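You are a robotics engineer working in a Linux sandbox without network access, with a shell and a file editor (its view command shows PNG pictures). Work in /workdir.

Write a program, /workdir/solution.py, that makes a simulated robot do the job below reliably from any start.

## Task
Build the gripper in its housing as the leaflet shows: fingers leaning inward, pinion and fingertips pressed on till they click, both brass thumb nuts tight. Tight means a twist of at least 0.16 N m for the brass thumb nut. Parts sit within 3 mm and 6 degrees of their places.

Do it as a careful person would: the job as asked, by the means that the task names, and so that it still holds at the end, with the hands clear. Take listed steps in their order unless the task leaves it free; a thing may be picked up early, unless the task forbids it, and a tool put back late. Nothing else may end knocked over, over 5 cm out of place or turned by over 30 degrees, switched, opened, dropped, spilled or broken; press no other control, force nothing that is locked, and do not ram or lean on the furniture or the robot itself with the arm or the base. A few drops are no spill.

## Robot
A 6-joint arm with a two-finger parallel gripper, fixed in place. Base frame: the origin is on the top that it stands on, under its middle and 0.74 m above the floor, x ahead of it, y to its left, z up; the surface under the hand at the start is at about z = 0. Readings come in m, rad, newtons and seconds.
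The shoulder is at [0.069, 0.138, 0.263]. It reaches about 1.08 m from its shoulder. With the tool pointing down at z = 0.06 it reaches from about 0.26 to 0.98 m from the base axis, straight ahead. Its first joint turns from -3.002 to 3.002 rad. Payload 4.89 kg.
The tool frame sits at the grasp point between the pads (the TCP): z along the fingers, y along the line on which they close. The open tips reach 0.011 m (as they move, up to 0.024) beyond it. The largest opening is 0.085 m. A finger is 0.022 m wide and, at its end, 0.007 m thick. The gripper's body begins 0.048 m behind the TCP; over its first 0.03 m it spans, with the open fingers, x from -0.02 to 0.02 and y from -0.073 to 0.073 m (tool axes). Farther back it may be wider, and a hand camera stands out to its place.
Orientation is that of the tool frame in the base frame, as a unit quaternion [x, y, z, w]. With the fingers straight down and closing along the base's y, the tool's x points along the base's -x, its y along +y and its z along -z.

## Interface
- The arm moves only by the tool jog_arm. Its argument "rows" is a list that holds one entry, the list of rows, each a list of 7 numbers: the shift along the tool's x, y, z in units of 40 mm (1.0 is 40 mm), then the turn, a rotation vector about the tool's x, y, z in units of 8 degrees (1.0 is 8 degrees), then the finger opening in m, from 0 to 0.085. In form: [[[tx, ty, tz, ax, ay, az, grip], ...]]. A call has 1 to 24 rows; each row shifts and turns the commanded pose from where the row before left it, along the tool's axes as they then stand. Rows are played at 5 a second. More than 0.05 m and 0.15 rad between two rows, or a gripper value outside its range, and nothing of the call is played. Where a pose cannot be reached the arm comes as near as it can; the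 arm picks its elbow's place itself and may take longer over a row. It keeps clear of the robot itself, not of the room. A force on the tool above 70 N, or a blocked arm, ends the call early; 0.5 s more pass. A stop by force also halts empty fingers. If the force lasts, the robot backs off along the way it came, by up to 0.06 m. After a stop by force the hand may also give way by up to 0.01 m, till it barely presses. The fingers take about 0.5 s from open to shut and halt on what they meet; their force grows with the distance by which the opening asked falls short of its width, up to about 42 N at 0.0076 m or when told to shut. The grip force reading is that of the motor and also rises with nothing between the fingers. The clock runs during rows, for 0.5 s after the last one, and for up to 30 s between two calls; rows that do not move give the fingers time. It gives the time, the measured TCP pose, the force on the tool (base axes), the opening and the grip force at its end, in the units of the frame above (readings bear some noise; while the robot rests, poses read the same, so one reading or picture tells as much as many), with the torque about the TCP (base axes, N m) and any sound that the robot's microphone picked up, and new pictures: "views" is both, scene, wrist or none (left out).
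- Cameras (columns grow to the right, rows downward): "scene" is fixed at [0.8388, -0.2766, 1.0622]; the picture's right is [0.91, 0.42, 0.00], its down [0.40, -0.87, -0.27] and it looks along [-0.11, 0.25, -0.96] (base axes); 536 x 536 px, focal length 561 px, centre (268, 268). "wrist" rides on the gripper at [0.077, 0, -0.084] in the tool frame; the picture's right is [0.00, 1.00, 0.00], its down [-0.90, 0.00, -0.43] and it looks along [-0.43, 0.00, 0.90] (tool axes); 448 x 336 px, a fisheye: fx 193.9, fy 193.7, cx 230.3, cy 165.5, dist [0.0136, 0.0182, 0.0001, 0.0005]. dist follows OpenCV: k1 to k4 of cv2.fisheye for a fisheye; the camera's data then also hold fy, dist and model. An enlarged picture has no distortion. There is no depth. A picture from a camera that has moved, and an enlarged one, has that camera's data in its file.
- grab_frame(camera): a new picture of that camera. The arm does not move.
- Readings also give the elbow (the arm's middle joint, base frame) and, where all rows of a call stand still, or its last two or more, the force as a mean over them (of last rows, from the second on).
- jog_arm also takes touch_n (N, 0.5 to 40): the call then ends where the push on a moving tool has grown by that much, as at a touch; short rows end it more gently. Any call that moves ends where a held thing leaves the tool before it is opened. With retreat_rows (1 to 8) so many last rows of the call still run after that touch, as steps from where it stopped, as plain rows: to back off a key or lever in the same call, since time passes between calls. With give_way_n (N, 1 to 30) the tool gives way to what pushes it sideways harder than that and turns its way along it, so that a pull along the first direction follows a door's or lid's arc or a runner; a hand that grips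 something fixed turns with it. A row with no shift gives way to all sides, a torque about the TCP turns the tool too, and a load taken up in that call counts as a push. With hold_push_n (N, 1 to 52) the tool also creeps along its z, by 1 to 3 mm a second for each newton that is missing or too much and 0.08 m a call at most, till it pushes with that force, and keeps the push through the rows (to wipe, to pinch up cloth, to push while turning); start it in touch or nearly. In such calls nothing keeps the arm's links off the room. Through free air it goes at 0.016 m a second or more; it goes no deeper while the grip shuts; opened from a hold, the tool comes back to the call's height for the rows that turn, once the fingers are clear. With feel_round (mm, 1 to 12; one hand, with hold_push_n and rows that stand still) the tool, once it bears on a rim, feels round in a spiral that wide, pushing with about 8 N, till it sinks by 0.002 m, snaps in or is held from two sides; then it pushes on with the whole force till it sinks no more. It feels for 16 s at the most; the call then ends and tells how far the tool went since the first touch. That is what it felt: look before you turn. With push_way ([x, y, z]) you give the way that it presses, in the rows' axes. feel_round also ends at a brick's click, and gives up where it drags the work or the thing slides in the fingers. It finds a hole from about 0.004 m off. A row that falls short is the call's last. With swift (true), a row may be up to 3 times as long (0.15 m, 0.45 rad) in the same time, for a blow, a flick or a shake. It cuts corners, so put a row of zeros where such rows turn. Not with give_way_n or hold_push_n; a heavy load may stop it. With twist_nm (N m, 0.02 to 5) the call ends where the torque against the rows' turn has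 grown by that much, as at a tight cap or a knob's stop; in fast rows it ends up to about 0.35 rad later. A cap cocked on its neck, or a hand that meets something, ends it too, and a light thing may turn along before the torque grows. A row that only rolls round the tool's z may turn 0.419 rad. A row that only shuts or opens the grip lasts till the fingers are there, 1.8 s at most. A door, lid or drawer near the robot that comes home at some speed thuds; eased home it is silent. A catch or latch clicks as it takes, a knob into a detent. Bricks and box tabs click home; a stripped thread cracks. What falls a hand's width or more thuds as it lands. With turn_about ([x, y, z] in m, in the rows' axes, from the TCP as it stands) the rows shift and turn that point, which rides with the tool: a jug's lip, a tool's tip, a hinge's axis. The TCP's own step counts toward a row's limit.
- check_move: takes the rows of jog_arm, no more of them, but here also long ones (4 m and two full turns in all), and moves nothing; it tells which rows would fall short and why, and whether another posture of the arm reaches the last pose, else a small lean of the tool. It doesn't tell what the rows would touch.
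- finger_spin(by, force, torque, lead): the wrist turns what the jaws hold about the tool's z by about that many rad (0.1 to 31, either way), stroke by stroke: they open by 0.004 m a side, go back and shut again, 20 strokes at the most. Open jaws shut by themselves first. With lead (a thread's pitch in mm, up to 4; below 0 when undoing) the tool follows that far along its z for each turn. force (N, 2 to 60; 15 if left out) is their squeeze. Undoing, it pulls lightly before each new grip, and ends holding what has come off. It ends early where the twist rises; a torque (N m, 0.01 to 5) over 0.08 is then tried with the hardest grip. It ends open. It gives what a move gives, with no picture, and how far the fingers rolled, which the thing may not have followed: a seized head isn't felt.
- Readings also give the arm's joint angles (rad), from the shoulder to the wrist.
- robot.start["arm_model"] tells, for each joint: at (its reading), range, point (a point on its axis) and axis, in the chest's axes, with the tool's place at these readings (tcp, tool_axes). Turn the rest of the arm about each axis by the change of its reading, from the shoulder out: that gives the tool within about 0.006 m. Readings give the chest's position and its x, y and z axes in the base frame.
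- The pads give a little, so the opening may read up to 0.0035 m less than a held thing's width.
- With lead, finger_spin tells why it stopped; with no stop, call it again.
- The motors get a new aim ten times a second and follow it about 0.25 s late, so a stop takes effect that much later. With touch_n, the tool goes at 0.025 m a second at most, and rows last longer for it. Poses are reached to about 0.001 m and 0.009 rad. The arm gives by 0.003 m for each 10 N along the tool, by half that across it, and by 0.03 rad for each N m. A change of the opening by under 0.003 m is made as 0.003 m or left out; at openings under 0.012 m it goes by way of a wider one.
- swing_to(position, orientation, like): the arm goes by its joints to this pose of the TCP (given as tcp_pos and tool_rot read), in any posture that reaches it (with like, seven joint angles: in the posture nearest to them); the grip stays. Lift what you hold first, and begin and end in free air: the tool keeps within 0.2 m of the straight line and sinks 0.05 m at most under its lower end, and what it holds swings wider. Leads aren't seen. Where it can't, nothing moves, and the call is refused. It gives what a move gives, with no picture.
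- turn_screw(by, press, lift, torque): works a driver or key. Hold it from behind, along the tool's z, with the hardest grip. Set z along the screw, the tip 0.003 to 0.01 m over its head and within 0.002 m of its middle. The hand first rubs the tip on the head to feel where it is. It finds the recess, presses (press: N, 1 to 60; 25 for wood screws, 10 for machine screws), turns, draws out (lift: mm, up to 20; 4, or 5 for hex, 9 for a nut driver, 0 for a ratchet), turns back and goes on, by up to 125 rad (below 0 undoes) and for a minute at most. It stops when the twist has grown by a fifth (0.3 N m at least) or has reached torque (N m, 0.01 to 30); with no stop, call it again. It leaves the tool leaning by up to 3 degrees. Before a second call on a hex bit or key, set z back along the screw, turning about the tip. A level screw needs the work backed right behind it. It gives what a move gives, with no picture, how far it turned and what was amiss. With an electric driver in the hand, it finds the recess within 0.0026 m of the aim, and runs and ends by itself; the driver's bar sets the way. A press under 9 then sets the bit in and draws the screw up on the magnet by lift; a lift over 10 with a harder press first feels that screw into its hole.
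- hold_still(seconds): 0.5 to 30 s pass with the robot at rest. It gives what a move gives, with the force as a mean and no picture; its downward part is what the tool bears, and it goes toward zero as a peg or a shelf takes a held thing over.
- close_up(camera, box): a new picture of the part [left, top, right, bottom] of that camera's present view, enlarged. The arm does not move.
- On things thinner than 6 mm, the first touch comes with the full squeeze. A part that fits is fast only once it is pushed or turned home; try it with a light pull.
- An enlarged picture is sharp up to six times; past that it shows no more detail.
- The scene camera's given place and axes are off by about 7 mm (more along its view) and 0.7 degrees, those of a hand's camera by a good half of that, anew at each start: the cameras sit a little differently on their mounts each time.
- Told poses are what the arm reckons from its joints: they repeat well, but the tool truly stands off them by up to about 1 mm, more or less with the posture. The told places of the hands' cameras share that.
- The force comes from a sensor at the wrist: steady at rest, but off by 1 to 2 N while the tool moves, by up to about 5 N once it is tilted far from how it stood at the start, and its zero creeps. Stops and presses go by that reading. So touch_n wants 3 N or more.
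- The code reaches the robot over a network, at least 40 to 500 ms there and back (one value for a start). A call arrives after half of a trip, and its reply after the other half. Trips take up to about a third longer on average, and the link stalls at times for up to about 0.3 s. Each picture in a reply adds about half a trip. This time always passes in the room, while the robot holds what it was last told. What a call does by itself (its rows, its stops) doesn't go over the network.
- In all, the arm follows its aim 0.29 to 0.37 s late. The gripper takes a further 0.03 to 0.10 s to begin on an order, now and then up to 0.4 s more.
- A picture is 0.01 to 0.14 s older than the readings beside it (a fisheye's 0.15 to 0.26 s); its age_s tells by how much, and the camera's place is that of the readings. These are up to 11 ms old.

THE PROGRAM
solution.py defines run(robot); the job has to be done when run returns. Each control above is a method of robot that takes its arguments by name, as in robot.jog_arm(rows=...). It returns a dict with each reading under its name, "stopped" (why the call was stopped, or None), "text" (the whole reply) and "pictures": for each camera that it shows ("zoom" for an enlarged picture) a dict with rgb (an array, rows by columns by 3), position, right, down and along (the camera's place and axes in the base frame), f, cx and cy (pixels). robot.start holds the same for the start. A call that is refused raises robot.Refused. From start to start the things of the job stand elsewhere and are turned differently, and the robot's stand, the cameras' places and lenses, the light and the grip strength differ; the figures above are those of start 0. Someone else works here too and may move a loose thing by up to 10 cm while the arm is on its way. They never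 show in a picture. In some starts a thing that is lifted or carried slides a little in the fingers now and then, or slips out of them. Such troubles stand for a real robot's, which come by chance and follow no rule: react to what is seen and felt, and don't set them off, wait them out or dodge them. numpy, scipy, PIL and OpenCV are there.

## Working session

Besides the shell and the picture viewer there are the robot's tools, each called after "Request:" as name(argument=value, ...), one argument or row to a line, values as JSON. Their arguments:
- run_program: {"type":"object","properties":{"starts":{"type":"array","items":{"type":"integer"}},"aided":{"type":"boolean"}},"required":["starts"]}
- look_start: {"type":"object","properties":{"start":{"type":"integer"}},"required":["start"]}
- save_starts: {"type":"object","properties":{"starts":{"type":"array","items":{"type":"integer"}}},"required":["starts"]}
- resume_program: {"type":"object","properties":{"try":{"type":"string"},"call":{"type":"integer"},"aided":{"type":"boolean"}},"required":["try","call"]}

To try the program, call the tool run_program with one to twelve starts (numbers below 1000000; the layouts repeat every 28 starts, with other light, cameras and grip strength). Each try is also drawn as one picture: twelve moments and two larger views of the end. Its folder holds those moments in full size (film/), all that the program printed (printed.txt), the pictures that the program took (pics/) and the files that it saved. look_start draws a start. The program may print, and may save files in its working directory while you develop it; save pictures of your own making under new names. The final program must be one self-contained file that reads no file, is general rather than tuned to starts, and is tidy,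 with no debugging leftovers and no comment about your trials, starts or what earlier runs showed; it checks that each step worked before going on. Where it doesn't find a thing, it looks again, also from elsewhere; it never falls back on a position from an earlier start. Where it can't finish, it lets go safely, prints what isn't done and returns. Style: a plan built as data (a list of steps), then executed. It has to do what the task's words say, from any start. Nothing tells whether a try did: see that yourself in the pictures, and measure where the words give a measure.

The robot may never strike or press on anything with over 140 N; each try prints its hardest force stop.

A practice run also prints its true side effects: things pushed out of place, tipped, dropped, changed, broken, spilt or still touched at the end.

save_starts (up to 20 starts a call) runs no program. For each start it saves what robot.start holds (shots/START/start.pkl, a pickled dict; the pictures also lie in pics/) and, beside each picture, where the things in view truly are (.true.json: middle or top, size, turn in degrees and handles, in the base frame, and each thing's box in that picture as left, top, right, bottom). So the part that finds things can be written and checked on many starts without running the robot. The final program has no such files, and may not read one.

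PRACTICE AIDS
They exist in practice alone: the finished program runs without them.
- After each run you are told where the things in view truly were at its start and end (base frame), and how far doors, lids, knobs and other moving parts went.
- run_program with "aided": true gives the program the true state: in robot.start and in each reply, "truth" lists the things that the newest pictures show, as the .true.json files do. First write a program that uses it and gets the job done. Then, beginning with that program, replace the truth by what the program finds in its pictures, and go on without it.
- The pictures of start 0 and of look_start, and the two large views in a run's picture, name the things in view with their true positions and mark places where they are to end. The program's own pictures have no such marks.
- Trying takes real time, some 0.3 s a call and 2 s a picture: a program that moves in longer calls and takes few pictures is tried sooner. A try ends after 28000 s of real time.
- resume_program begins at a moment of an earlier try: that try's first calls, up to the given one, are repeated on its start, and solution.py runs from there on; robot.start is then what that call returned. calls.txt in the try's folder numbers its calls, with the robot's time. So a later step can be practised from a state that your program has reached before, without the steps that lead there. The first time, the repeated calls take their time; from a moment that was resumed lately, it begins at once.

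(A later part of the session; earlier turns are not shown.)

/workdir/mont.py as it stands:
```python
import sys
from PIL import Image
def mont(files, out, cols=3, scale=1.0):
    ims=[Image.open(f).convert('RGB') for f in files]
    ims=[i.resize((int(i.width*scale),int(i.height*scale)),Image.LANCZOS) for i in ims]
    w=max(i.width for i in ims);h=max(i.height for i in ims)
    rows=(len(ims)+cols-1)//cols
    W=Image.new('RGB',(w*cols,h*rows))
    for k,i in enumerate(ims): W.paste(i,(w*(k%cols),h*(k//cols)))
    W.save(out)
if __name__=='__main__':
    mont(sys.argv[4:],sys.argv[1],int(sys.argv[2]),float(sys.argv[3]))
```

View /workdir/pics/m2.png

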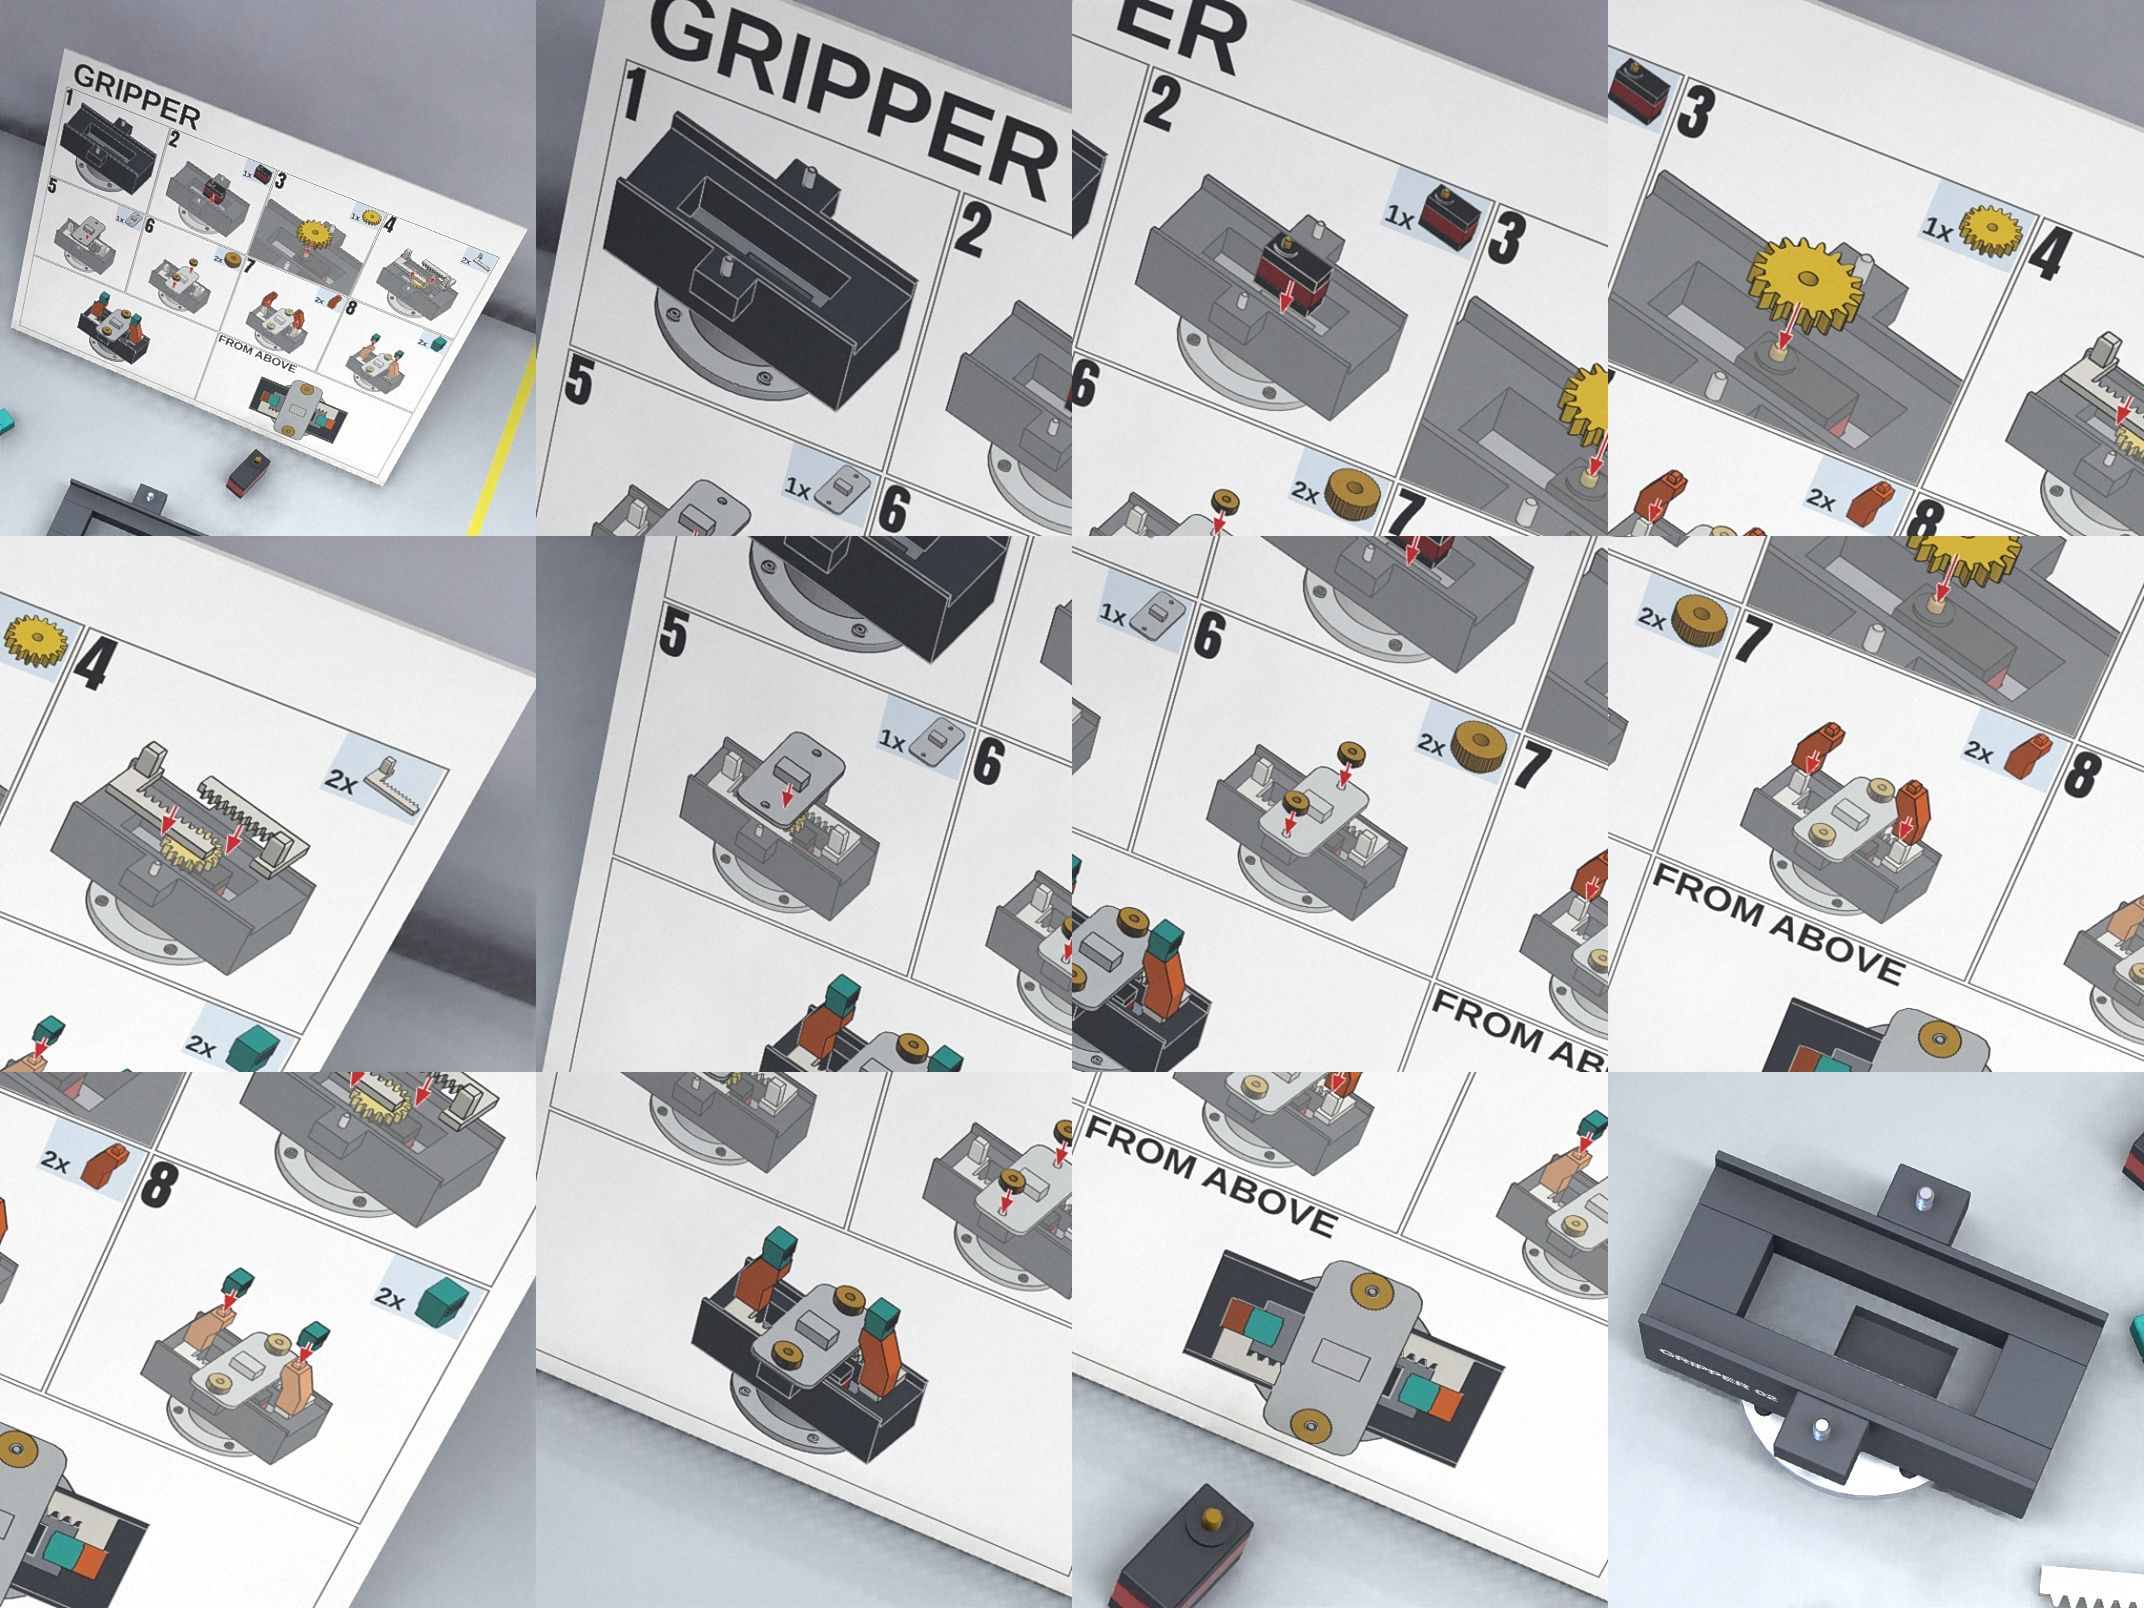

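```bash
cd /workdir; python3 -c "
import json,pickle,numpy as np
for i in range(28):
    s=pickle.load(open(f'shots/{i}/start.pkl','rb'))
    t=json.load(open(f'shots/{i}/pics/000_scene.true.json'))['things']
    p=s['pictures']['scene']
    print(i,'tcp',s['tcp_pos'],s['tool_rot'],'chest',s['chest position'],'cam',p['position'],p['along'],p['f'],p['rgb'].shape,len(t))
    print('    ','; '.join(f\"{x['name'].split()[-1]} {x['centre'][0]:.2f},{x['centre'][1]:.2f},{x['centre'][2]*1000:.0f} t{x['tilt']}\" for x in sorted(t,key=lambda x:x['name'])))
"
```

```text
0 tcp [0.4342, 0.1103, 0.3712] [0.0, 1.0, 0.0, 0.0] chest [0.0003, 0.0001, 0.2628] cam [ 0.8388 -0.2766  1.0622] [-0.1147  0.2489 -0.9617] 561.2 (536, 536, 3) 11
     nut 0.91,-0.17,7 t0; nut 1.06,-0.10,7 t0; plate 1.05,-0.00,9 t0; fingertip 0.58,0.06,8 t90; fingertip 0.86,0.03,8 t90; finger 0.55,-0.07,32 t0; finger 0.48,-0.25,32 t0; pinion 0.79,-0.13,5 t0; servo 0.83,0.11,22 t0; rack 0.98,-0.26,16 t0; rack 0.90,-0.07,16 t0
1 tcp [0.2853, -0.3618, 0.3622] [0.0, 1.0, 0.0, 0.0] chest [-0.0001, 0.0, 0.2631] cam [ 0.3327 -0.5982  1.4054] [ 0.1399  0.1429 -0.9798] 736.3 (536, 536, 3) 11
     nut 0.60,-0.56,7 t0; nut 0.93,-0.47,7 t0; plate 0.84,-0.41,9 t0; fingertip 0.51,-0.27,8 t90; fingertip 0.76,-0.27,8 t90; finger 0.53,-0.06,32 t0; finger 0.32,-0.35,32 t0; pinion 0.65,-0.24,5 t0; servo 0.37,-0.38,22 t0; rack 0.67,-0.48,16 t0; rack 0.57,-0.47,16 t0
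2 tcp [0.4867, -0.1051, 0.3607] [0.0, 1.0, 0.0, 0.0] chest [-0.0001, 0.0001, 0.2629] cam [0.423  0.4452 1.0756] [ 0.2422 -0.1119 -0.9638] 666.5 (536, 536, 3) 16
     nut 0.47,0.16,7 t0; nut 0.44,0.19,7 t0; plate 0.56,0.20,9 t0; fingertip 0.65,0.48,8 t90; fingertip 0.72,0.40,8 t90; finger 0.90,0.40,32 t0; finger 0.54,0.54,32 t0; leaflet 0.40,-0.30,133 t0; disc 0.38,-0.02,10 t0; pinion 0.86,0.46,5 t0; roller 0.32,0.05,8 t0; roller 0.35,0.09,8 t0; roller 0.28,0.02,8 t0; servo 0.68,0.44,22 t0; rack 0.50,0.07,16 t0; rack 0.57,0.45,16 t0
3 tcp [0.3298, 0.2051, 0.3365] [0.001, 1.0, 0.001, 0.001] chest [-0.0001, 0.0, 0.2632] cam [ 0.2247 -0.6214  0.9047] [ 0.5158  0.4246 -0.7441] 701.6 (536, 536, 3) 11
     nut 0.87,-0.35,7 t0; nut 0.83,0.02,7 t0; plate 0.92,-0.06,9 t0; fingertip 0.61,-0.06,8 t90; fingertip 0.76,-0.25,8 t90; finger 0.57,-0.25,32 t0; finger 0.91,-0.19,32 t0; pinion 0.63,-0.19,5 t0; servo 0.70,-0.21,22 t0; rack 1.05,-0.12,16 t0; rack 0.99,-0.39,16 t0
4 tcp [0.1127, -0.4721, 0.3201] [0.001, 1.0, 0.0, 0.0] chest [-0.0001, 0.0, 0.263] cam [ 0.2746 -0.487   1.0467] [ 0.3041  0.0501 -0.9513] 569.7 (536, 536, 3) 11
     nut 0.53,-0.43,7 t0; nut 0.73,-0.70,7 t0; plate 0.77,-0.46,9 t0; fingertip 0.75,-0.33,8 t90; fingertip 0.65,-0.23,8 t90; finger 0.55,-0.49,32 t0; finger 0.61,-0.29,32 t0; pinion 0.42,-0.40,5 t0; servo 0.43,-0.25,22 t0; rack 0.75,-0.60,16 t0; rack 0.60,-0.58,16 t0
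5 tcp [0.5126, 0.0623, 0.3593] [0.0, 1.0, 0.0, 0.0] chest [-0.0, 0.0, 0.2631] cam [ 0.8244 -0.2075  1.0242] [-0.1412  0.2945 -0.9451] 538.5 (536, 536, 3) 11
     nut 1.04,0.08,7 t0; nut 1.08,0.16,7 t0; plate 0.86,0.12,9 t0; fingertip 0.67,0.04,8 t90; fingertip 0.61,0.16,8 t90; finger 0.47,0.17,32 t0; finger 0.56,-0.12,32 t0; pinion 0.54,0.14,5 t0; servo 0.73,0.01,22 t0; rack 0.74,-0.11,16 t0; rack 0.94,-0.01,16 t0
6 tcp [0.0137, -0.5282, 0.3582] [0.0, 1.0, 0.0, 0.0] chest [-0.0001, 0.0, 0.2632] cam [-0.1412 -0.8839  0.9694] [ 0.3716  0.192  -0.9083] 633.0 (536, 536, 3) 11
     nut 0.17,-0.97,7 t0; nut 0.35,-0.80,7 t0; plate 0.08,-0.60,9 t0; fingertip 0.30,-0.49,8 t90; fingertip 0.19,-0.60,8 t90; finger 0.31,-0.55,32 t0; finger 0.15,-0.78,32 t0; pinion 0.33,-0.42,5 t0; servo 0.09,-0.71,22 t0; rack 0.15,-0.84,16 t0; rack 0.29,-0.87,16 t0
7 tcp [0.5847, -0.14, 0.3838] [0.0, 1.0, 0.0, 0.0] chest [-0.0002, 0.0001, 0.263] cam [ 0.4146 -0.6357  1.0085] [ 0.1812  0.1824 -0.9664] 666.6 (536, 536, 3) 12
     nut 0.63,-0.54,7 t0; nut 0.71,-0.66,7 t0; plate 0.73,-0.32,9 t0; fingertip 0.53,-0.32,8 t90; fingertip 0.41,-0.34,8 t90; finger 0.59,-0.46,32 t0; finger 0.50,-0.23,32 t0; leaflet 0.88,-0.24,133 t0; pinion 0.59,-0.21,5 t0; servo 0.55,-0.39,22 t0; rack 0.57,-0.61,16 t0; rack 0.83,-0.61,16 t0
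8 tcp [0.5528, -0.3193, 0.317] [-0.001, 1.0, 0.0, 0.001] chest [0.0, 0.0001, 0.263] cam [ 0.9854 -0.3346  0.9974] [-0.3477  0.2518 -0.9032] 529.5 (536, 536, 3) 11
     nut 0.89,0.11,7 t0; nut 0.95,-0.03,7 t0; plate 0.86,0.01,9 t0; fingertip 0.81,-0.11,8 t90; fingertip 0.62,-0.04,8 t90; finger 0.76,-0.05,32 t0; finger 0.62,0.10,32 t0; pinion 0.59,-0.12,5 t0; servo 0.57,-0.18,22 t0; rack 0.74,0.14,16 t0; rack 0.87,-0.15,16 t0
9 tcp [0.2908, -0.3904, 0.3195] [0.0, 1.0, 0.0, 0.0] chest [0.0001, -0.0, 0.2629] cam [ 0.7033 -1.0621  0.8517] [-0.1911  0.6579 -0.7284] 544.5 (536, 536, 3) 11
     nut 0.51,-0.52,7 t0; nut 0.91,-0.53,7 t0; plate 0.64,-0.62,9 t0; fingertip 0.49,-0.32,8 t90; fingertip 0.49,-0.13,8 t90; finger 0.56,-0.29,32 t0; finger 0.58,-0.50,32 t0; pinion 0.43,-0.29,5 t0; servo 0.36,-0.36,22 t0; rack 0.71,-0.37,16 t0; rack 0.69,-0.50,16 t0
10 tcp [0.2567, -0.5846, 0.2866] [0.0, 1.0, 0.0, 0.0] chest [0.0, 0.0001, 0.263] cam [ 0.5268 -0.5859  1.0186] [ 0.0435  0.2249 -0.9734] 627.7 (536, 536, 3) 11
     nut 0.61,-0.54,7 t0; nut 0.73,-0.64,7 t0; plate 0.73,-0.26,9 t0; fingertip 0.61,-0.13,8 t90; fingertip 0.47,-0.44,8 t90; finger 0.53,-0.36,32 t0; finger 0.44,-0.19,32 t0; pinion 0.46,-0.30,5 t0; servo 0.57,-0.22,22 t0; rack 0.71,-0.47,16 t0; rack 0.79,-0.57,16 t0
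11 tcp [0.4403, -0.0431, 0.2851] [0.0, 1.0, 0.0, 0.001] chest [-0.0001, 0.0, 0.263] cam [ 0.2535 -0.69    1.1685] [ 0.1454  0.122  -0.9818] 564.1 (536, 536, 3) 12
     nut 0.64,-0.60,7 t0; nut 0.51,-0.77,7 t0; plate 0.57,-0.69,9 t0; fingertip 0.53,-0.56,8 t90; fingertip 0.28,-0.59,8 t90; finger 0.53,-0.27,32 t0; finger 0.44,-0.27,32 t0; leaflet 0.74,-0.26,133 t0; pinion 0.61,-0.35,5 t0; servo 0.49,-0.31,22 t0; rack 0.44,-0.59,16 t0; rack 0.90,-0.66,16 t0
12 tcp [0.5581, -0.2581, 0.2803] [0.0, 1.0, 0.0, 0.0] chest [-0.0001, 0.0, 0.263] cam [ 0.8444 -0.4763  1.0086] [-0.1431  0.3626 -0.9209] 527.5 (536, 536, 3) 11
     nut 0.95,-0.33,7 t0; nut 0.89,-0.10,7 t0; plate 0.87,-0.29,9 t0; fingertip 0.45,-0.15,8 t90; fingertip 0.59,-0.16,8 t90; finger 0.53,-0.27,32 t0; finger 0.56,-0.03,32 t0; pinion 0.53,-0.17,5 t0; servo 0.61,0.10,22 t0; rack 0.85,-0.02,16 t0; rack 0.69,-0.26,16 t0
13 tcp [0.3068, -0.4318, 0.3357] [0.0, 1.0, 0.0, 0.0] chest [-0.0, -0.0001, 0.263] cam [ 0.2855 -0.8096  1.0461] [ 0.1287  0.1665 -0.9776] 685.5 (536, 536, 3) 12
     nut 0.51,-0.64,7 t0; nut 0.58,-0.64,7 t0; plate 0.72,-0.67,9 t0; fingertip 0.37,-0.61,8 t90; fingertip 0.49,-0.46,8 t90; finger 0.28,-0.58,32 t0; finger 0.43,-0.41,32 t0; leaflet 0.61,-0.34,133 t0; pinion 0.29,-0.47,5 t0; servo 0.23,-0.52,22 t0; rack 0.43,-0.68,16 t0; rack 0.56,-0.78,16 t0
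14 tcp [0.4481, -0.1129, 0.3069] [0.0, 1.0, 0.0, 0.0] chest [-0.0, -0.0002, 0.2631] cam [ 0.3639 -0.5863  0.9948] [ 0.2403  0.2243 -0.9444] 665.0 (536, 536, 3) 11
     nut 0.78,-0.64,7 t0; nut 0.78,-0.45,7 t0; plate 0.88,-0.39,9 t0; fingertip 0.59,-0.13,8 t90; fingertip 0.51,-0.35,8 t90; finger 0.60,-0.24,32 t0; finger 0.58,-0.39,32 t0; pinion 0.55,-0.17,5 t0; servo 0.45,-0.17,22 t0; rack 0.54,-0.45,16 t0; rack 0.75,-0.24,16 t0
15 tcp [0.3435, -0.3669, 0.282] [0.0, 1.0, 0.0, 0.0] chest [-0.0, 0.0001, 0.263] cam [ 0.3161 -0.7578  1.3734] [ 0.1942  0.2267 -0.9544] 736.3 (536, 536, 3) 11
     nut 0.79,-0.47,7 t0; nut 0.78,-0.60,7 t0; plate 0.91,-0.50,9 t0; fingertip 0.47,-0.39,8 t90; fingertip 0.71,-0.34,8 t90; finger 0.39,-0.39,32 t0; finger 0.48,-0.54,32 t0; pinion 0.55,-0.32,5 t0; servo 0.41,-0.30,22 t0; rack 0.49,-0.63,16 t0; rack 0.59,-0.51,16 t0
16 tcp [0.3518, 0.4269, 0.343] [-0.001, 1.0, 0.0, 0.001] chest [-0.0002, -0.0001, 0.263] cam [-0.0256  0.6891  1.0364] [ 0.2034  0.0236 -0.9788] 534.4 (536, 536, 3) 16
     nut 0.20,0.40,7 t0; nut 0.32,0.49,7 t0; plate 0.32,0.82,9 t0; fingertip 0.22,0.46,8 t90; fingertip 0.24,0.94,8 t90; finger 0.17,0.69,32 t0; finger 0.35,0.70,32 t0; leaflet 0.56,0.59,133 t0; disc 0.33,0.20,10 t0; pinion 0.11,0.65,5 t0; roller 0.23,0.26,8 t0; roller 0.19,0.28,8 t0; roller 0.23,0.21,8 t0; servo 0.10,0.59,22 t0; rack 0.18,0.84,16 t0; rack 0.09,0.51,16 t0
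17 tcp [0.3569, 0.4167, 0.3809] [-0.004, 1.0, 0.0, 0.0] chest [0.0002, -0.0001, 0.2632] cam [0.5782 0.6299 0.9874] [ 0.0085 -0.3158 -0.9488] 613.0 (536, 536, 3) 11
     nut 0.61,0.20,7 t0; nut 0.55,0.28,7 t0; plate 0.45,0.11,9 t0; fingertip 0.94,0.36,8 t90; fingertip 0.81,0.42,8 t90; finger 0.78,0.46,32 t0; finger 0.73,0.30,32 t0; pinion 0.67,0.22,5 t0; servo 0.52,0.22,22 t0; rack 0.63,0.46,16 t0; rack 0.53,0.40,16 t0
18 tcp [0.5358, -0.2785, 0.295] [0.0, 1.0, 0.0, 0.0] chest [-0.0, -0.0, 0.2629] cam [ 0.4889 -0.734   1.3876] [ 0.1248  0.2915 -0.9484] 730.8 (536, 536, 3) 12
     nut 0.92,-0.55,7 t0; nut 0.62,-0.61,7 t0; plate 1.01,-0.42,9 t0; fingertip 0.81,-0.22,8 t90; fingertip 0.52,-0.25,8 t90; finger 0.68,-0.17,32 t0; finger 0.62,-0.24,32 t0; leaflet 0.89,-0.11,133 t0; pinion 0.47,-0.15,5 t0; servo 0.71,-0.44,22 t0; rack 0.62,-0.51,16 t0; rack 0.79,-0.49,16 t0
19 tcp [0.4689, -0.4098, 0.3469] [0.001, 1.0, -0.001, 0.0] chest [0.0001, 0.0, 0.2631] cam [ 0.5691 -0.699   0.9995] [ 0.0147  0.3628 -0.9317] 549.1 (536, 536, 3) 11
     nut 0.78,-0.63,7 t0; nut 0.95,-0.51,7 t0; plate 0.77,-0.47,9 t0; fingertip 0.80,-0.35,8 t90; fingertip 0.59,-0.43,8 t90; finger 0.56,-0.25,32 t0; finger 0.66,-0.21,32 t0; pinion 0.51,-0.17,5 t0; servo 0.46,-0.34,22 t0; rack 0.54,-0.49,16 t0; rack 0.64,-0.54,16 t0
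20 tcp [0.6129, 0.0962, 0.3383] [0.001, 1.0, 0.0, 0.0] chest [0.0, -0.0, 0.263] cam [ 0.8879 -1.265   1.1185] [-0.1711  0.6578 -0.7335] 736.3 (536, 536, 3) 12
     nut 0.83,-0.35,7 t0; nut 0.75,-0.65,7 t0; plate 0.94,-0.53,9 t0; fingertip 0.95,-0.37,8 t90; fingertip 0.60,-0.22,8 t90; finger 0.60,-0.42,32 t0; finger 0.50,-0.23,32 t0; leaflet 0.90,-0.12,133 t0; pinion 0.49,-0.10,5 t0; servo 0.72,-0.18,22 t0; rack 0.50,-0.46,16 t0; rack 0.78,-0.46,16 t0
21 tcp [0.2404, 0.4897, 0.301] [0.0, 1.0, 0.001, 0.0] chest [-0.0001, 0.0001, 0.2631] cam [-0.0167  0.5295  1.0568] [ 0.1426  0.1202 -0.9825] 563.4 (536, 536, 3) 16
     nut -0.02,0.46,7 t0; nut 0.15,0.66,7 t0; plate 0.22,0.53,9 t0; fingertip 0.18,0.61,8 t90; fingertip 0.37,0.79,8 t90; finger 0.12,0.77,32 t0; finger 0.13,0.56,32 t0; disc 0.28,0.25,10 t0; pinion 0.03,0.56,5 t0; roller 0.14,0.33,8 t0; roller 0.18,0.31,8 t0; roller 0.14,0.28,8 t0; roller 0.18,0.26,8 t0; servo 0.05,0.71,22 t0; rack 0.34,0.38,16 t0; rack 0.34,0.65,16 t0
22 tcp [0.5228, -0.1028, 0.2936] [0.001, 1.0, 0.0, 0.001] chest [0.0001, -0.0, 0.263] cam [ 0.2799 -0.7891  1.1259] [ 0.1131  0.122  -0.9861] 625.0 (536, 536, 3) 12
     nut 0.53,-0.75,7 t0; nut 0.76,-0.73,7 t0; plate 0.63,-0.64,9 t0; fingertip 0.56,-0.47,8 t90; fingertip 0.33,-0.61,8 t90; finger 0.48,-0.74,32 t0; finger 0.41,-0.58,32 t0; leaflet 0.71,-0.39,133 t0; pinion 0.31,-0.43,5 t0; servo 0.23,-0.59,22 t0; rack 0.51,-0.87,16 t0; rack 0.46,-0.65,16 t0
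23 tcp [0.1272, 0.056, 0.353] [-0.169, 0.928, -0.219, -0.249] chest [0.0001, 0.0001, 0.263] cam [ 0.6582 -0.4696  1.1748] [ 0.0447  0.1913 -0.9805] 695.0 (536, 536, 3) 11
     nut 0.67,-0.31,7 t0; nut 0.96,0.01,7 t0; plate 0.86,-0.12,9 t0; fingertip 0.61,-0.13,8 t90; fingertip 0.45,-0.14,8 t90; finger 0.52,-0.21,32 t0; finger 0.67,-0.25,32 t0; pinion 0.71,-0.05,5 t0; servo 0.58,-0.27,22 t0; rack 0.89,-0.26,16 t0; rack 1.01,-0.42,16 t0
24 tcp [0.4458, 0.098, 0.3625] [0.0, 1.0, 0.0, 0.0] chest [-0.0001, 0.0, 0.2631] cam [ 0.4559 -0.1598  0.9632] [ 0.3221  0.1654 -0.9321] 623.9 (536, 536, 3) 11
     nut 1.04,-0.10,7 t0; nut 0.80,-0.16,7 t0; plate 0.95,0.12,9 t0; fingertip 0.84,0.03,8 t90; fingertip 0.64,-0.00,8 t90; finger 0.59,-0.10,32 t0; finger 0.84,0.17,32 t0; pinion 0.62,0.15,5 t0; servo 0.80,-0.03,22 t0; rack 0.72,-0.11,16 t0; rack 0.94,-0.01,16 t0
25 tcp [0.5433, -0.0915, 0.3039] [0.001, 1.0, 0.0, 0.0] chest [-0.0001, 0.0001, 0.263] cam [ 0.2404 -0.4655  1.048 ] [ 0.3168  0.0815 -0.945 ] 625.4 (536, 536, 3) 12
     nut 0.80,-0.61,7 t0; nut 0.68,-0.68,7 t0; plate 0.92,-0.55,9 t0; fingertip 0.72,-0.35,8 t90; fingertip 0.57,-0.20,8 t90; finger 0.51,-0.32,32 t0; finger 0.35,-0.35,32 t0; leaflet 0.74,-0.16,133 t0; pinion 0.59,-0.29,5 t0; servo 0.54,-0.55,22 t0; rack 0.48,-0.49,16 t0; rack 0.61,-0.64,16 t0
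26 tcp [0.3766, 0.4167, 0.3319] [0.0, 1.0, 0.0, 0.0] chest [0.0, 0.0, 0.2632] cam [-0.1149  1.224   0.8326] [ 0.2793 -0.6124 -0.7396] 562.9 (536, 536, 3) 16
     nut 0.12,0.57,7 t0; nut 0.21,0.43,7 t0; plate 0.30,0.52,9 t0; fingertip 0.25,0.80,8 t90; fingertip 0.07,0.65,8 t90; finger 0.11,0.84,32 t0; finger 0.32,0.75,32 t0; leaflet 0.49,0.69,133 t0; disc 0.28,0.25,10 t0; pinion 0.09,0.90,5 t0; roller 0.18,0.31,8 t0; roller 0.18,0.26,8 t0; roller 0.14,0.33,8 t0; servo 0.15,0.64,22 t0; rack 0.38,0.40,16 t0; rack 0.13,0.50,16 t0
27 tcp [0.381, 0.502, 0.3449] [0.0, 1.0, 0.001, 0.0] chest [0.0, 0.0001, 0.2629] cam [ 1.0936 -0.0577  1.1432] [-0.4022  0.1299 -0.9063] 536.9 (536, 536, 3) 11
     nut 0.77,0.10,7 t0; nut 0.82,0.01,7 t0; plate 1.07,0.22,9 t0; fingertip 0.83,0.14,8 t90; fingertip 0.78,0.37,8 t90; finger 0.60,-0.06,32 t0; finger 0.62,0.10,32 t0; pinion 0.67,0.17,5 t0; servo 0.88,0.01,22 t0; rack 0.99,0.05,16 t0; rack 0.91,0.32,16 t0
```

```bash
cd /workdir; python3 mont.py pics/m1.png 5 0.8 $(for i in $(seq 8 27); do echo shots/$i/pics/000_scene.png; done)
```

```text
(no output)
```

View /workdir/pics/m1.png

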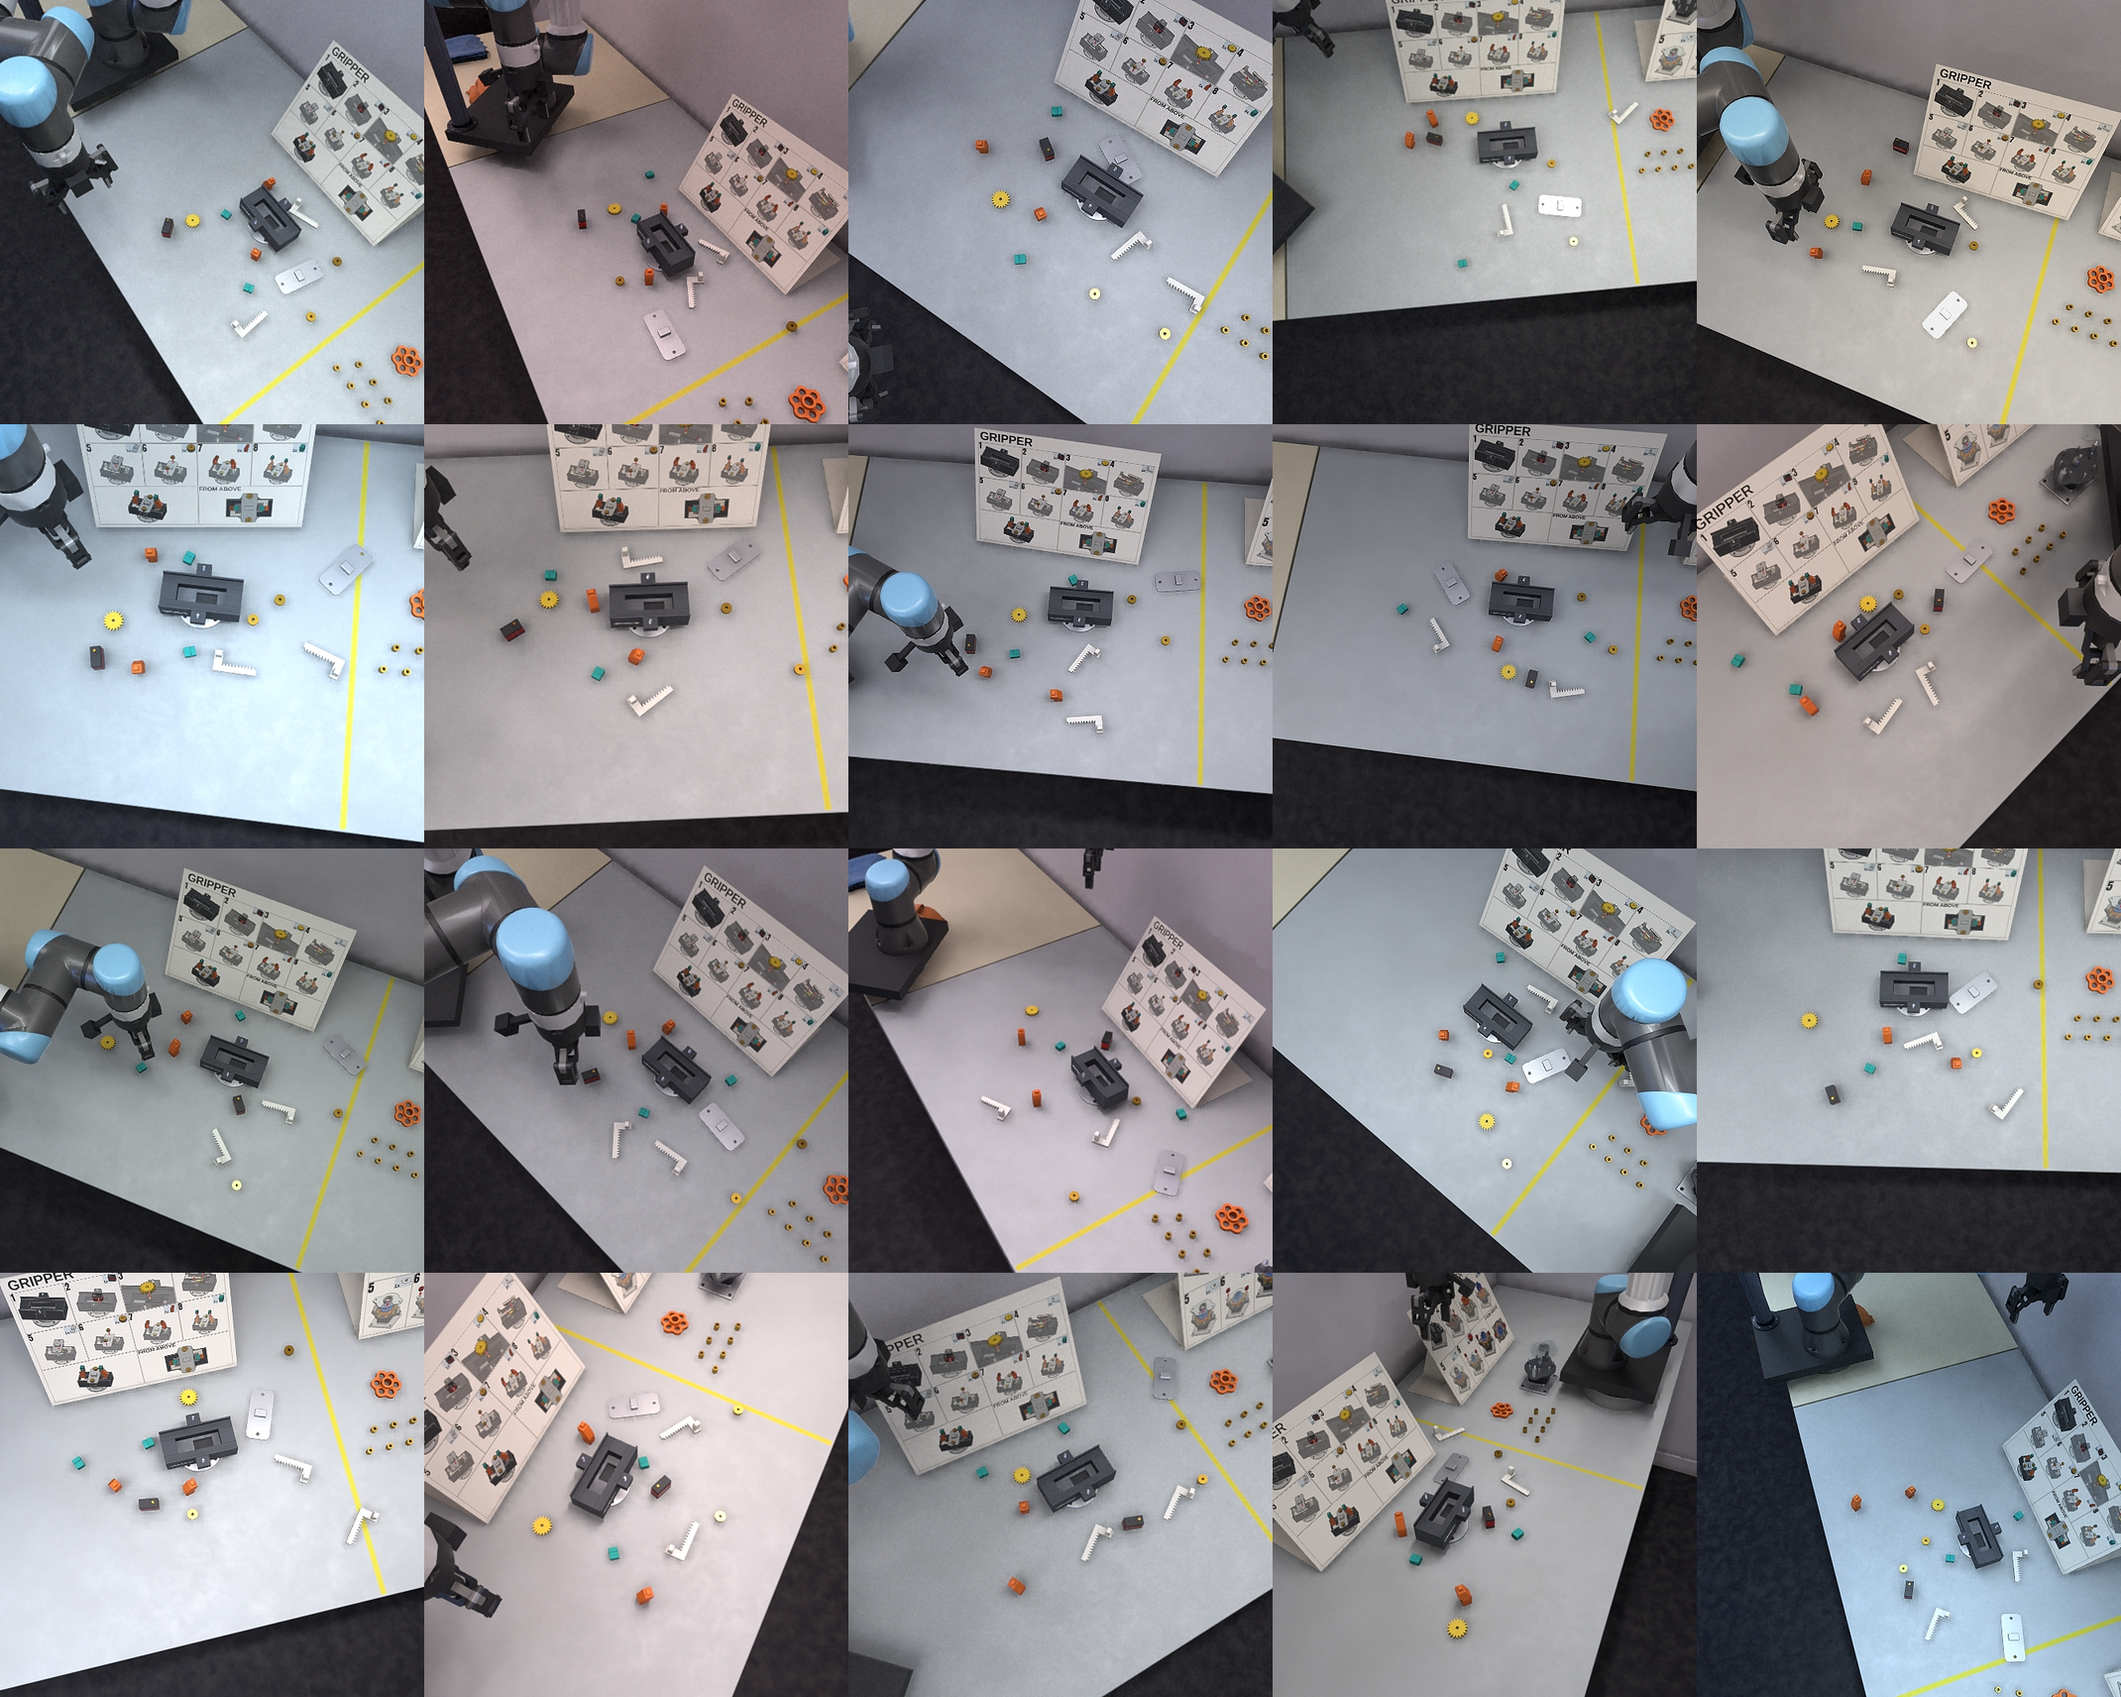

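```bash
cd /workdir; python3 -c "
import json,pickle,numpy as np
for i in range(28):
    s=pickle.load(open(f'shots/{i}/start.pkl','rb'))
    t=json.load(open(f'shots/{i}/pics/000_scene.true.json'))['things']
    m=s['arm_model']
    a=np.array(m['point'][0][:2])
    far=[(x['name'].split()[-1],round(float(np.hypot(*(np.array(x['centre'][:2])-a))),3)) for x in t if x['name'].split()[-1] not in('leaflet','disc','roller')]
    w=s['pictures']['wrist']
    print(i,m['point'][0],s['joint angles'],[f for f in far if f[1]>0.9], min(f[1] for f in far), w['f'],w['cx'],w['cy'])
"
python3 -c "
import json
for i in [2,7]:
    for x in json.load(open(f'shots/{i}/pics/000_scene.true.json'))['things']: print(x)
"
```

```text
0 [0.06, 0.0, 0.0] [-0.065, -0.29, 0.0, 2.007, 1.717, 1.571, -0.065] [('rack', 0.96), ('plate', 0.991), ('nut', 1.006)] 0.486 193.9 230.3 165.5
1 [0.06, 0.0, 0.0] [-1.333, -0.188, 0.0, 1.955, 1.766, 1.571, -1.333] [('nut', 0.984)] 0.438 193.9 230.3 165.5
2 [0.06, 0.0, 0.0] [-0.552, -0.154, 0.0, 1.93, 1.777, 1.571, -0.552] [('finger', 0.934), ('pinion', 0.919)] 0.425 193.9 230.3 165.5
3 [0.06, 0.0, 0.0] [0.243, -0.422, 0.0, 2.18, 1.758, 1.571, 0.244] [('rack', 1.0), ('rack', 1.004)] 0.554 193.9 230.3 165.5
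4 [0.06, 0.0, 0.0] [-1.745, -0.037, 0.0, 1.934, 1.895, 1.571, -1.744] [('rack', 0.909), ('nut', 0.967)] 0.445 193.9 230.3 165.5
5 [0.06, 0.0, 0.0] [-0.161, -0.108, 0.0, 1.897, 1.787, 1.571, -0.161] [('nut', 0.983), ('nut', 1.035)] 0.439 193.9 230.3 165.5
6 [0.06, 0.0, 0.0] [-1.915, 0.073, 0.0, 1.721, 1.794, 1.571, -1.915] [('rack', 0.901), ('nut', 0.976)] 0.5 193.9 230.3 165.5
7 [0.06, 0.0, 0.0] [-0.51, 0.091, 0.0, 1.634, 1.726, 1.571, -0.51] [('rack', 0.984), ('nut', 0.928)] 0.489 193.9 230.3 165.5
8 [0.06, 0.0, 0.0] [-0.806, 0.232, 0.0, 1.644, 1.878, 1.569, -0.806] [] 0.541 193.9 230.3 165.5
9 [0.06, 0.0, 0.0] [-1.335, -0.091, 0.0, 1.984, 1.894, 1.571, -1.335] [('nut', 0.997)] 0.447 193.9 230.3 165.5
10 [0.06, 0.0, 0.0] [-1.466, 0.323, 0.0, 1.606, 1.929, 1.571, -1.466] [('rack', 0.928), ('nut', 0.93)] 0.421 193.9 230.3 165.5
11 [0.06, 0.0, 0.0] [-0.471, -0.25, 0.0, 2.206, 1.958, 1.571, -0.471] [('rack', 1.061)] 0.467 193.9 230.3 165.5
12 [0.06, 0.0, 0.0] [-0.719, 0.202, 0.0, 1.78, 1.983, 1.571, -0.719] [('nut', 0.95)] 0.421 193.9 230.3 165.5
13 [0.06, 0.0, 0.0] [-1.325, 0.007, 0.0, 1.848, 1.855, 1.571, -1.325] [('rack', 0.931), ('plate', 0.946)] 0.526 193.9 230.3 165.5
14 [0.06, 0.0, 0.0] [-0.621, -0.209, 0.0, 2.119, 1.908, 1.571, -0.621] [('plate', 0.907), ('nut', 0.958)] 0.427 193.9 230.3 165.5
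15 [0.06, 0.0, 0.0] [-1.206, -0.03, 0.0, 2.03, 2.002, 1.571, -1.206] [('plate', 0.988), ('nut', 0.935)] 0.461 193.9 230.3 165.5
16 [0.06, 0.0, 0.0] [0.709, 0.049, 0.0, 1.787, 1.836, 1.571, 0.707] [('fingertip', 0.954)] 0.421 193.9 230.3 165.5
17 [0.06, 0.0, 0.0] [0.688, 0.017, 0.0, 1.719, 1.737, 1.571, 0.679] [('fingertip', 0.95)] 0.407 193.9 230.3 165.5
18 [0.06, 0.0, 0.0] [-0.775, 0.168, 0.0, 1.784, 1.95, 1.571, -0.775] [('plate', 1.039), ('nut', 1.023)] 0.437 193.9 230.3 165.5
19 [0.06, 0.0, 0.0] [-1.019, 0.194, 0.0, 1.613, 1.806, 1.571, -1.019] [('nut', 0.956), ('nut', 1.024)] 0.482 193.9 230.3 165.5
20 [0.06, 0.0, 0.0] [-0.07, 0.157, 0.0, 1.677, 1.834, 1.571, -0.068] [('plate', 1.029), ('fingertip', 0.96), ('nut', 0.947)] 0.441 193.9 230.3 165.5
21 [0.06, 0.0, 0.0] [0.958, 0.093, 0.0, 1.852, 1.946, 1.569, 0.956] [] 0.465 193.9 230.3 165.5
22 [0.06, 0.0, 0.0] [-0.506, -0.016, 0.0, 1.986, 1.97, 1.571, -0.504] [('rack', 0.979), ('nut', 1.011)] 0.493 193.9 230.3 165.5
23 [0.06, 0.0, 0.0] [0.23, -0.719, 0.0, 2.26, 0.981, 1.972, -0.016] [('rack', 1.036)] 0.415 193.9 230.3 165.5
24 [0.06, 0.0, 0.0] [-0.096, -0.265, 0.0, 2.012, 1.747, 1.571, -0.096] [('plate', 0.901), ('nut', 0.99)] 0.535 193.9 230.3 165.5
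25 [0.06, 0.0, 0.0] [-0.463, 0.017, 0.0, 1.923, 1.943, 1.571, -0.463] [('plate', 1.016), ('nut', 0.958), ('nut', 0.919)] 0.455 193.9 230.3 165.5
26 [0.06, 0.0, 0.0] [0.661, 0.072, 0.0, 1.791, 1.864, 1.571, 0.661] [('pinion', 0.904)] 0.454 193.9 230.3 165.5
27 [0.06, 0.0, 0.0] [0.775, 0.234, 0.0, 1.567, 1.801, 1.571, 0.775] [('rack', 0.931), ('rack', 0.912), ('plate', 1.036)] 0.547 193.9 230.3 165.5
{'name': 'servo', 'centre': [0.683, 0.438, 0.022], 'size': [0.04, 0.02, 0.044], 'yaw': -96.0, 'tilt': 0, 'foot_top_z': [0.0, 0.044], 'box': [186, 281, 215, 305]}
{'name': 'toothed rack', 'centre': [0.501, 0.066, 0.016], 'size': [0.083, 0.041, 0.032], 'yaw': -49.0, 'tilt': 0, 'foot_top_z': [0.0, 0.032], 'box': [433, 280, 476, 328]}
{'name': 'gripper finger', 'centre': [0.904, 0.399, 0.032], 'size': [0.028, 0.019, 0.064], 'yaw': -81.0, 'tilt': 0, 'foot_top_z': [0.0, 0.064], 'box': [160, 151, 178, 180]}
{'name': 'toothed rack', 'centre': [0.57, 0.447, 0.016], 'size': [0.083, 0.041, 0.032], 'yaw': 38.0, 'tilt': 0, 'foot_top_z': [0.0, 0.032], 'box': [205, 336, 253, 383]}
{'name': 'gripper finger', 'centre': [0.536, 0.538, 0.032], 'size': [0.028, 0.019, 0.064], 'yaw': -123.0, 'tilt': 0, 'foot_top_z': [0.0, 0.064], 'box': [169, 395, 188, 410]}
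{'name': 'cover plate', 'centre': [0.565, 0.203, 0.009], 'size': [0.052, 0.114, 0.017], 'yaw': 94.0, 'tilt': 0, 'foot_top_z': [0.0, 0.017], 'box': [333, 265, 392, 336]}
{'name': 'pinion', 'centre': [0.857, 0.457, 0.005], 'size': [0.039, 0.04, 0.009], 'yaw': 0.0, 'tilt': 0, 'foot_top_z': [0.0, 0.009], 'box': [138, 196, 162, 220]}
{'name': 'fingertip', 'centre': [0.652, 0.481, 0.008], 'size': [0.016, 0.019, 0.023], 'yaw': 90.0, 'tilt': 90, 'foot_top_z': [0.0, 0.016], 'box': [176, 313, 194, 331]}
{'name': 'fingertip', 'centre': [0.722, 0.395, 0.008], 'size': [0.016, 0.019, 0.023], 'yaw': 51.0, 'tilt': 90, 'foot_top_z': [0.0, 0.016], 'box': [207, 255, 224, 271]}
{'name': 'brass thumb nut', 'centre': [0.475, 0.163, 0.007], 'size': [0.022, 0.022, 0.013], 'yaw': -147.0, 'tilt': 0, 'foot_top_z': [0.0, 0.013], 'box': [403, 332, 418, 346]}
{'name': 'brass thumb nut', 'centre': [0.441, 0.189, 0.007], 'size': [0.022, 0.022, 0.013], 'yaw': -135.0, 'tilt': 0, 'foot_top_z': [0.0, 0.013], 'box': [398, 357, 413, 372]}
{'name': 'leaflet', 'centre': [0.399, -0.3, 0.133], 'size': [0.42, 0.193, 0.265], 'yaw': -135.0, 'tilt': 0, 'foot_top_z': [0.0, 0.265]}
{'name': 'lobed disc', 'centre': [0.375, -0.021, 0.01], 'size': [0.061, 0.068, 0.02], 'yaw': -123.0, 'tilt': 0, 'foot_top_z': [0.0, 0.02], 'box': [520, 328, 536, 367]}
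{'name': 'roller', 'centre': [0.316, 0.054, 0.008], 'size': [0.013, 0.013, 0.016], 'yaw': -135.0, 'tilt': 0, 'foot_top_z': [0.0, 0.016], 'box': [513, 396, 525, 405]}
{'name': 'roller', 'centre': [0.348, 0.086, 0.008], 'size': [0.013, 0.013, 0.016], 'yaw': -135.0, 'tilt': 0, 'foot_top_z': [0.0, 0.016], 'box': [486, 386, 497, 395]}
{'name': 'roller', 'centre': [0.284, 0.023, 0.008], 'size': [0.013, 0.013, 0.016], 'yaw': -135.0, 'tilt': 0, 'foot_top_z': [0.0, 0.016]}
{'name': 'servo', 'centre': [0.549, -0.392, 0.022], 'size': [0.04, 0.02, 0.044], 'yaw': 30.0, 'tilt': 0, 'foot_top_z': [0.0, 0.044], 'box': [203, 235, 224, 269]}
{'name': 'toothed rack', 'centre': [0.571, -0.615, 0.016], 'size': [0.083, 0.041, 0.032], 'yaw': 139.0, 'tilt': 0, 'foot_top_z': [0.0, 0.032], 'box': [299, 330, 358, 359]}
{'name': 'gripper finger', 'centre': [0.594, -0.458, 0.032], 'size': [0.028, 0.019, 0.064], 'yaw': 161.0, 'tilt': 0, 'foot_top_z': [0.0, 0.064], 'box': [253, 250, 275, 271]}
{'name': 'toothed rack', 'centre': [0.832, -0.61, 0.016], 'size': [0.083, 0.041, 0.032], 'yaw': -152.0, 'tilt': 0, 'foot_top_z': [0.0, 0.032], 'box': [421, 199, 460, 250]}
{'name': 'gripper finger', 'centre': [0.504, -0.225, 0.032], 'size': [0.028, 0.019, 0.064], 'yaw': -70.0, 'tilt': 0, 'foot_top_z': [0.0, 0.064], 'box': [106, 185, 127, 209]}
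{'name': 'cover plate', 'centre': [0.726, -0.321, 0.009], 'size': [0.052, 0.114, 0.017], 'yaw': -160.0, 'tilt': 0, 'foot_top_z': [0.0, 0.017], 'box': [226, 125, 300, 174]}
{'name': 'pinion', 'centre': [0.593, -0.214, 0.005], 'size': [0.039, 0.04, 0.009], 'yaw': -159.0, 'tilt': 0, 'foot_top_z': [0.0, 0.009], 'box': [144, 148, 169, 173]}
{'name': 'fingertip', 'centre': [0.531, -0.315, 0.008], 'size': [0.016, 0.019, 0.023], 'yaw': 80.0, 'tilt': 90, 'foot_top_z': [0.0, 0.016], 'box': [162, 218, 181, 238]}
{'name': 'fingertip', 'centre': [0.412, -0.339, 0.008], 'size': [0.016, 0.019, 0.023], 'yaw': 29.0, 'tilt': 90, 'foot_top_z': [0.0, 0.016], 'box': [116, 282, 134, 301]}
{'name': 'brass thumb nut', 'centre': [0.633, -0.538, 0.007], 'size': [0.022, 0.022, 0.013], 'yaw': -127.0, 'tilt': 0, 'foot_top_z': [0.0, 0.013], 'box': [313, 274, 328, 289]}
{'name': 'brass thumb nut', 'centre': [0.715, -0.658, 0.007], 'size': [0.022, 0.022, 0.013], 'yaw': -118.0, 'tilt': 0, 'foot_top_z': [0.0, 0.013], 'box': [407, 292, 422, 307]}
{'name': 'leaflet', 'centre': [0.875, -0.241, 0.133], 'size': [0.42, 0.193, 0.265], 'yaw': -45.0, 'tilt': 0, 'foot_top_z': [0.0, 0.265], 'box': [151, 0, 443, 113]}
```

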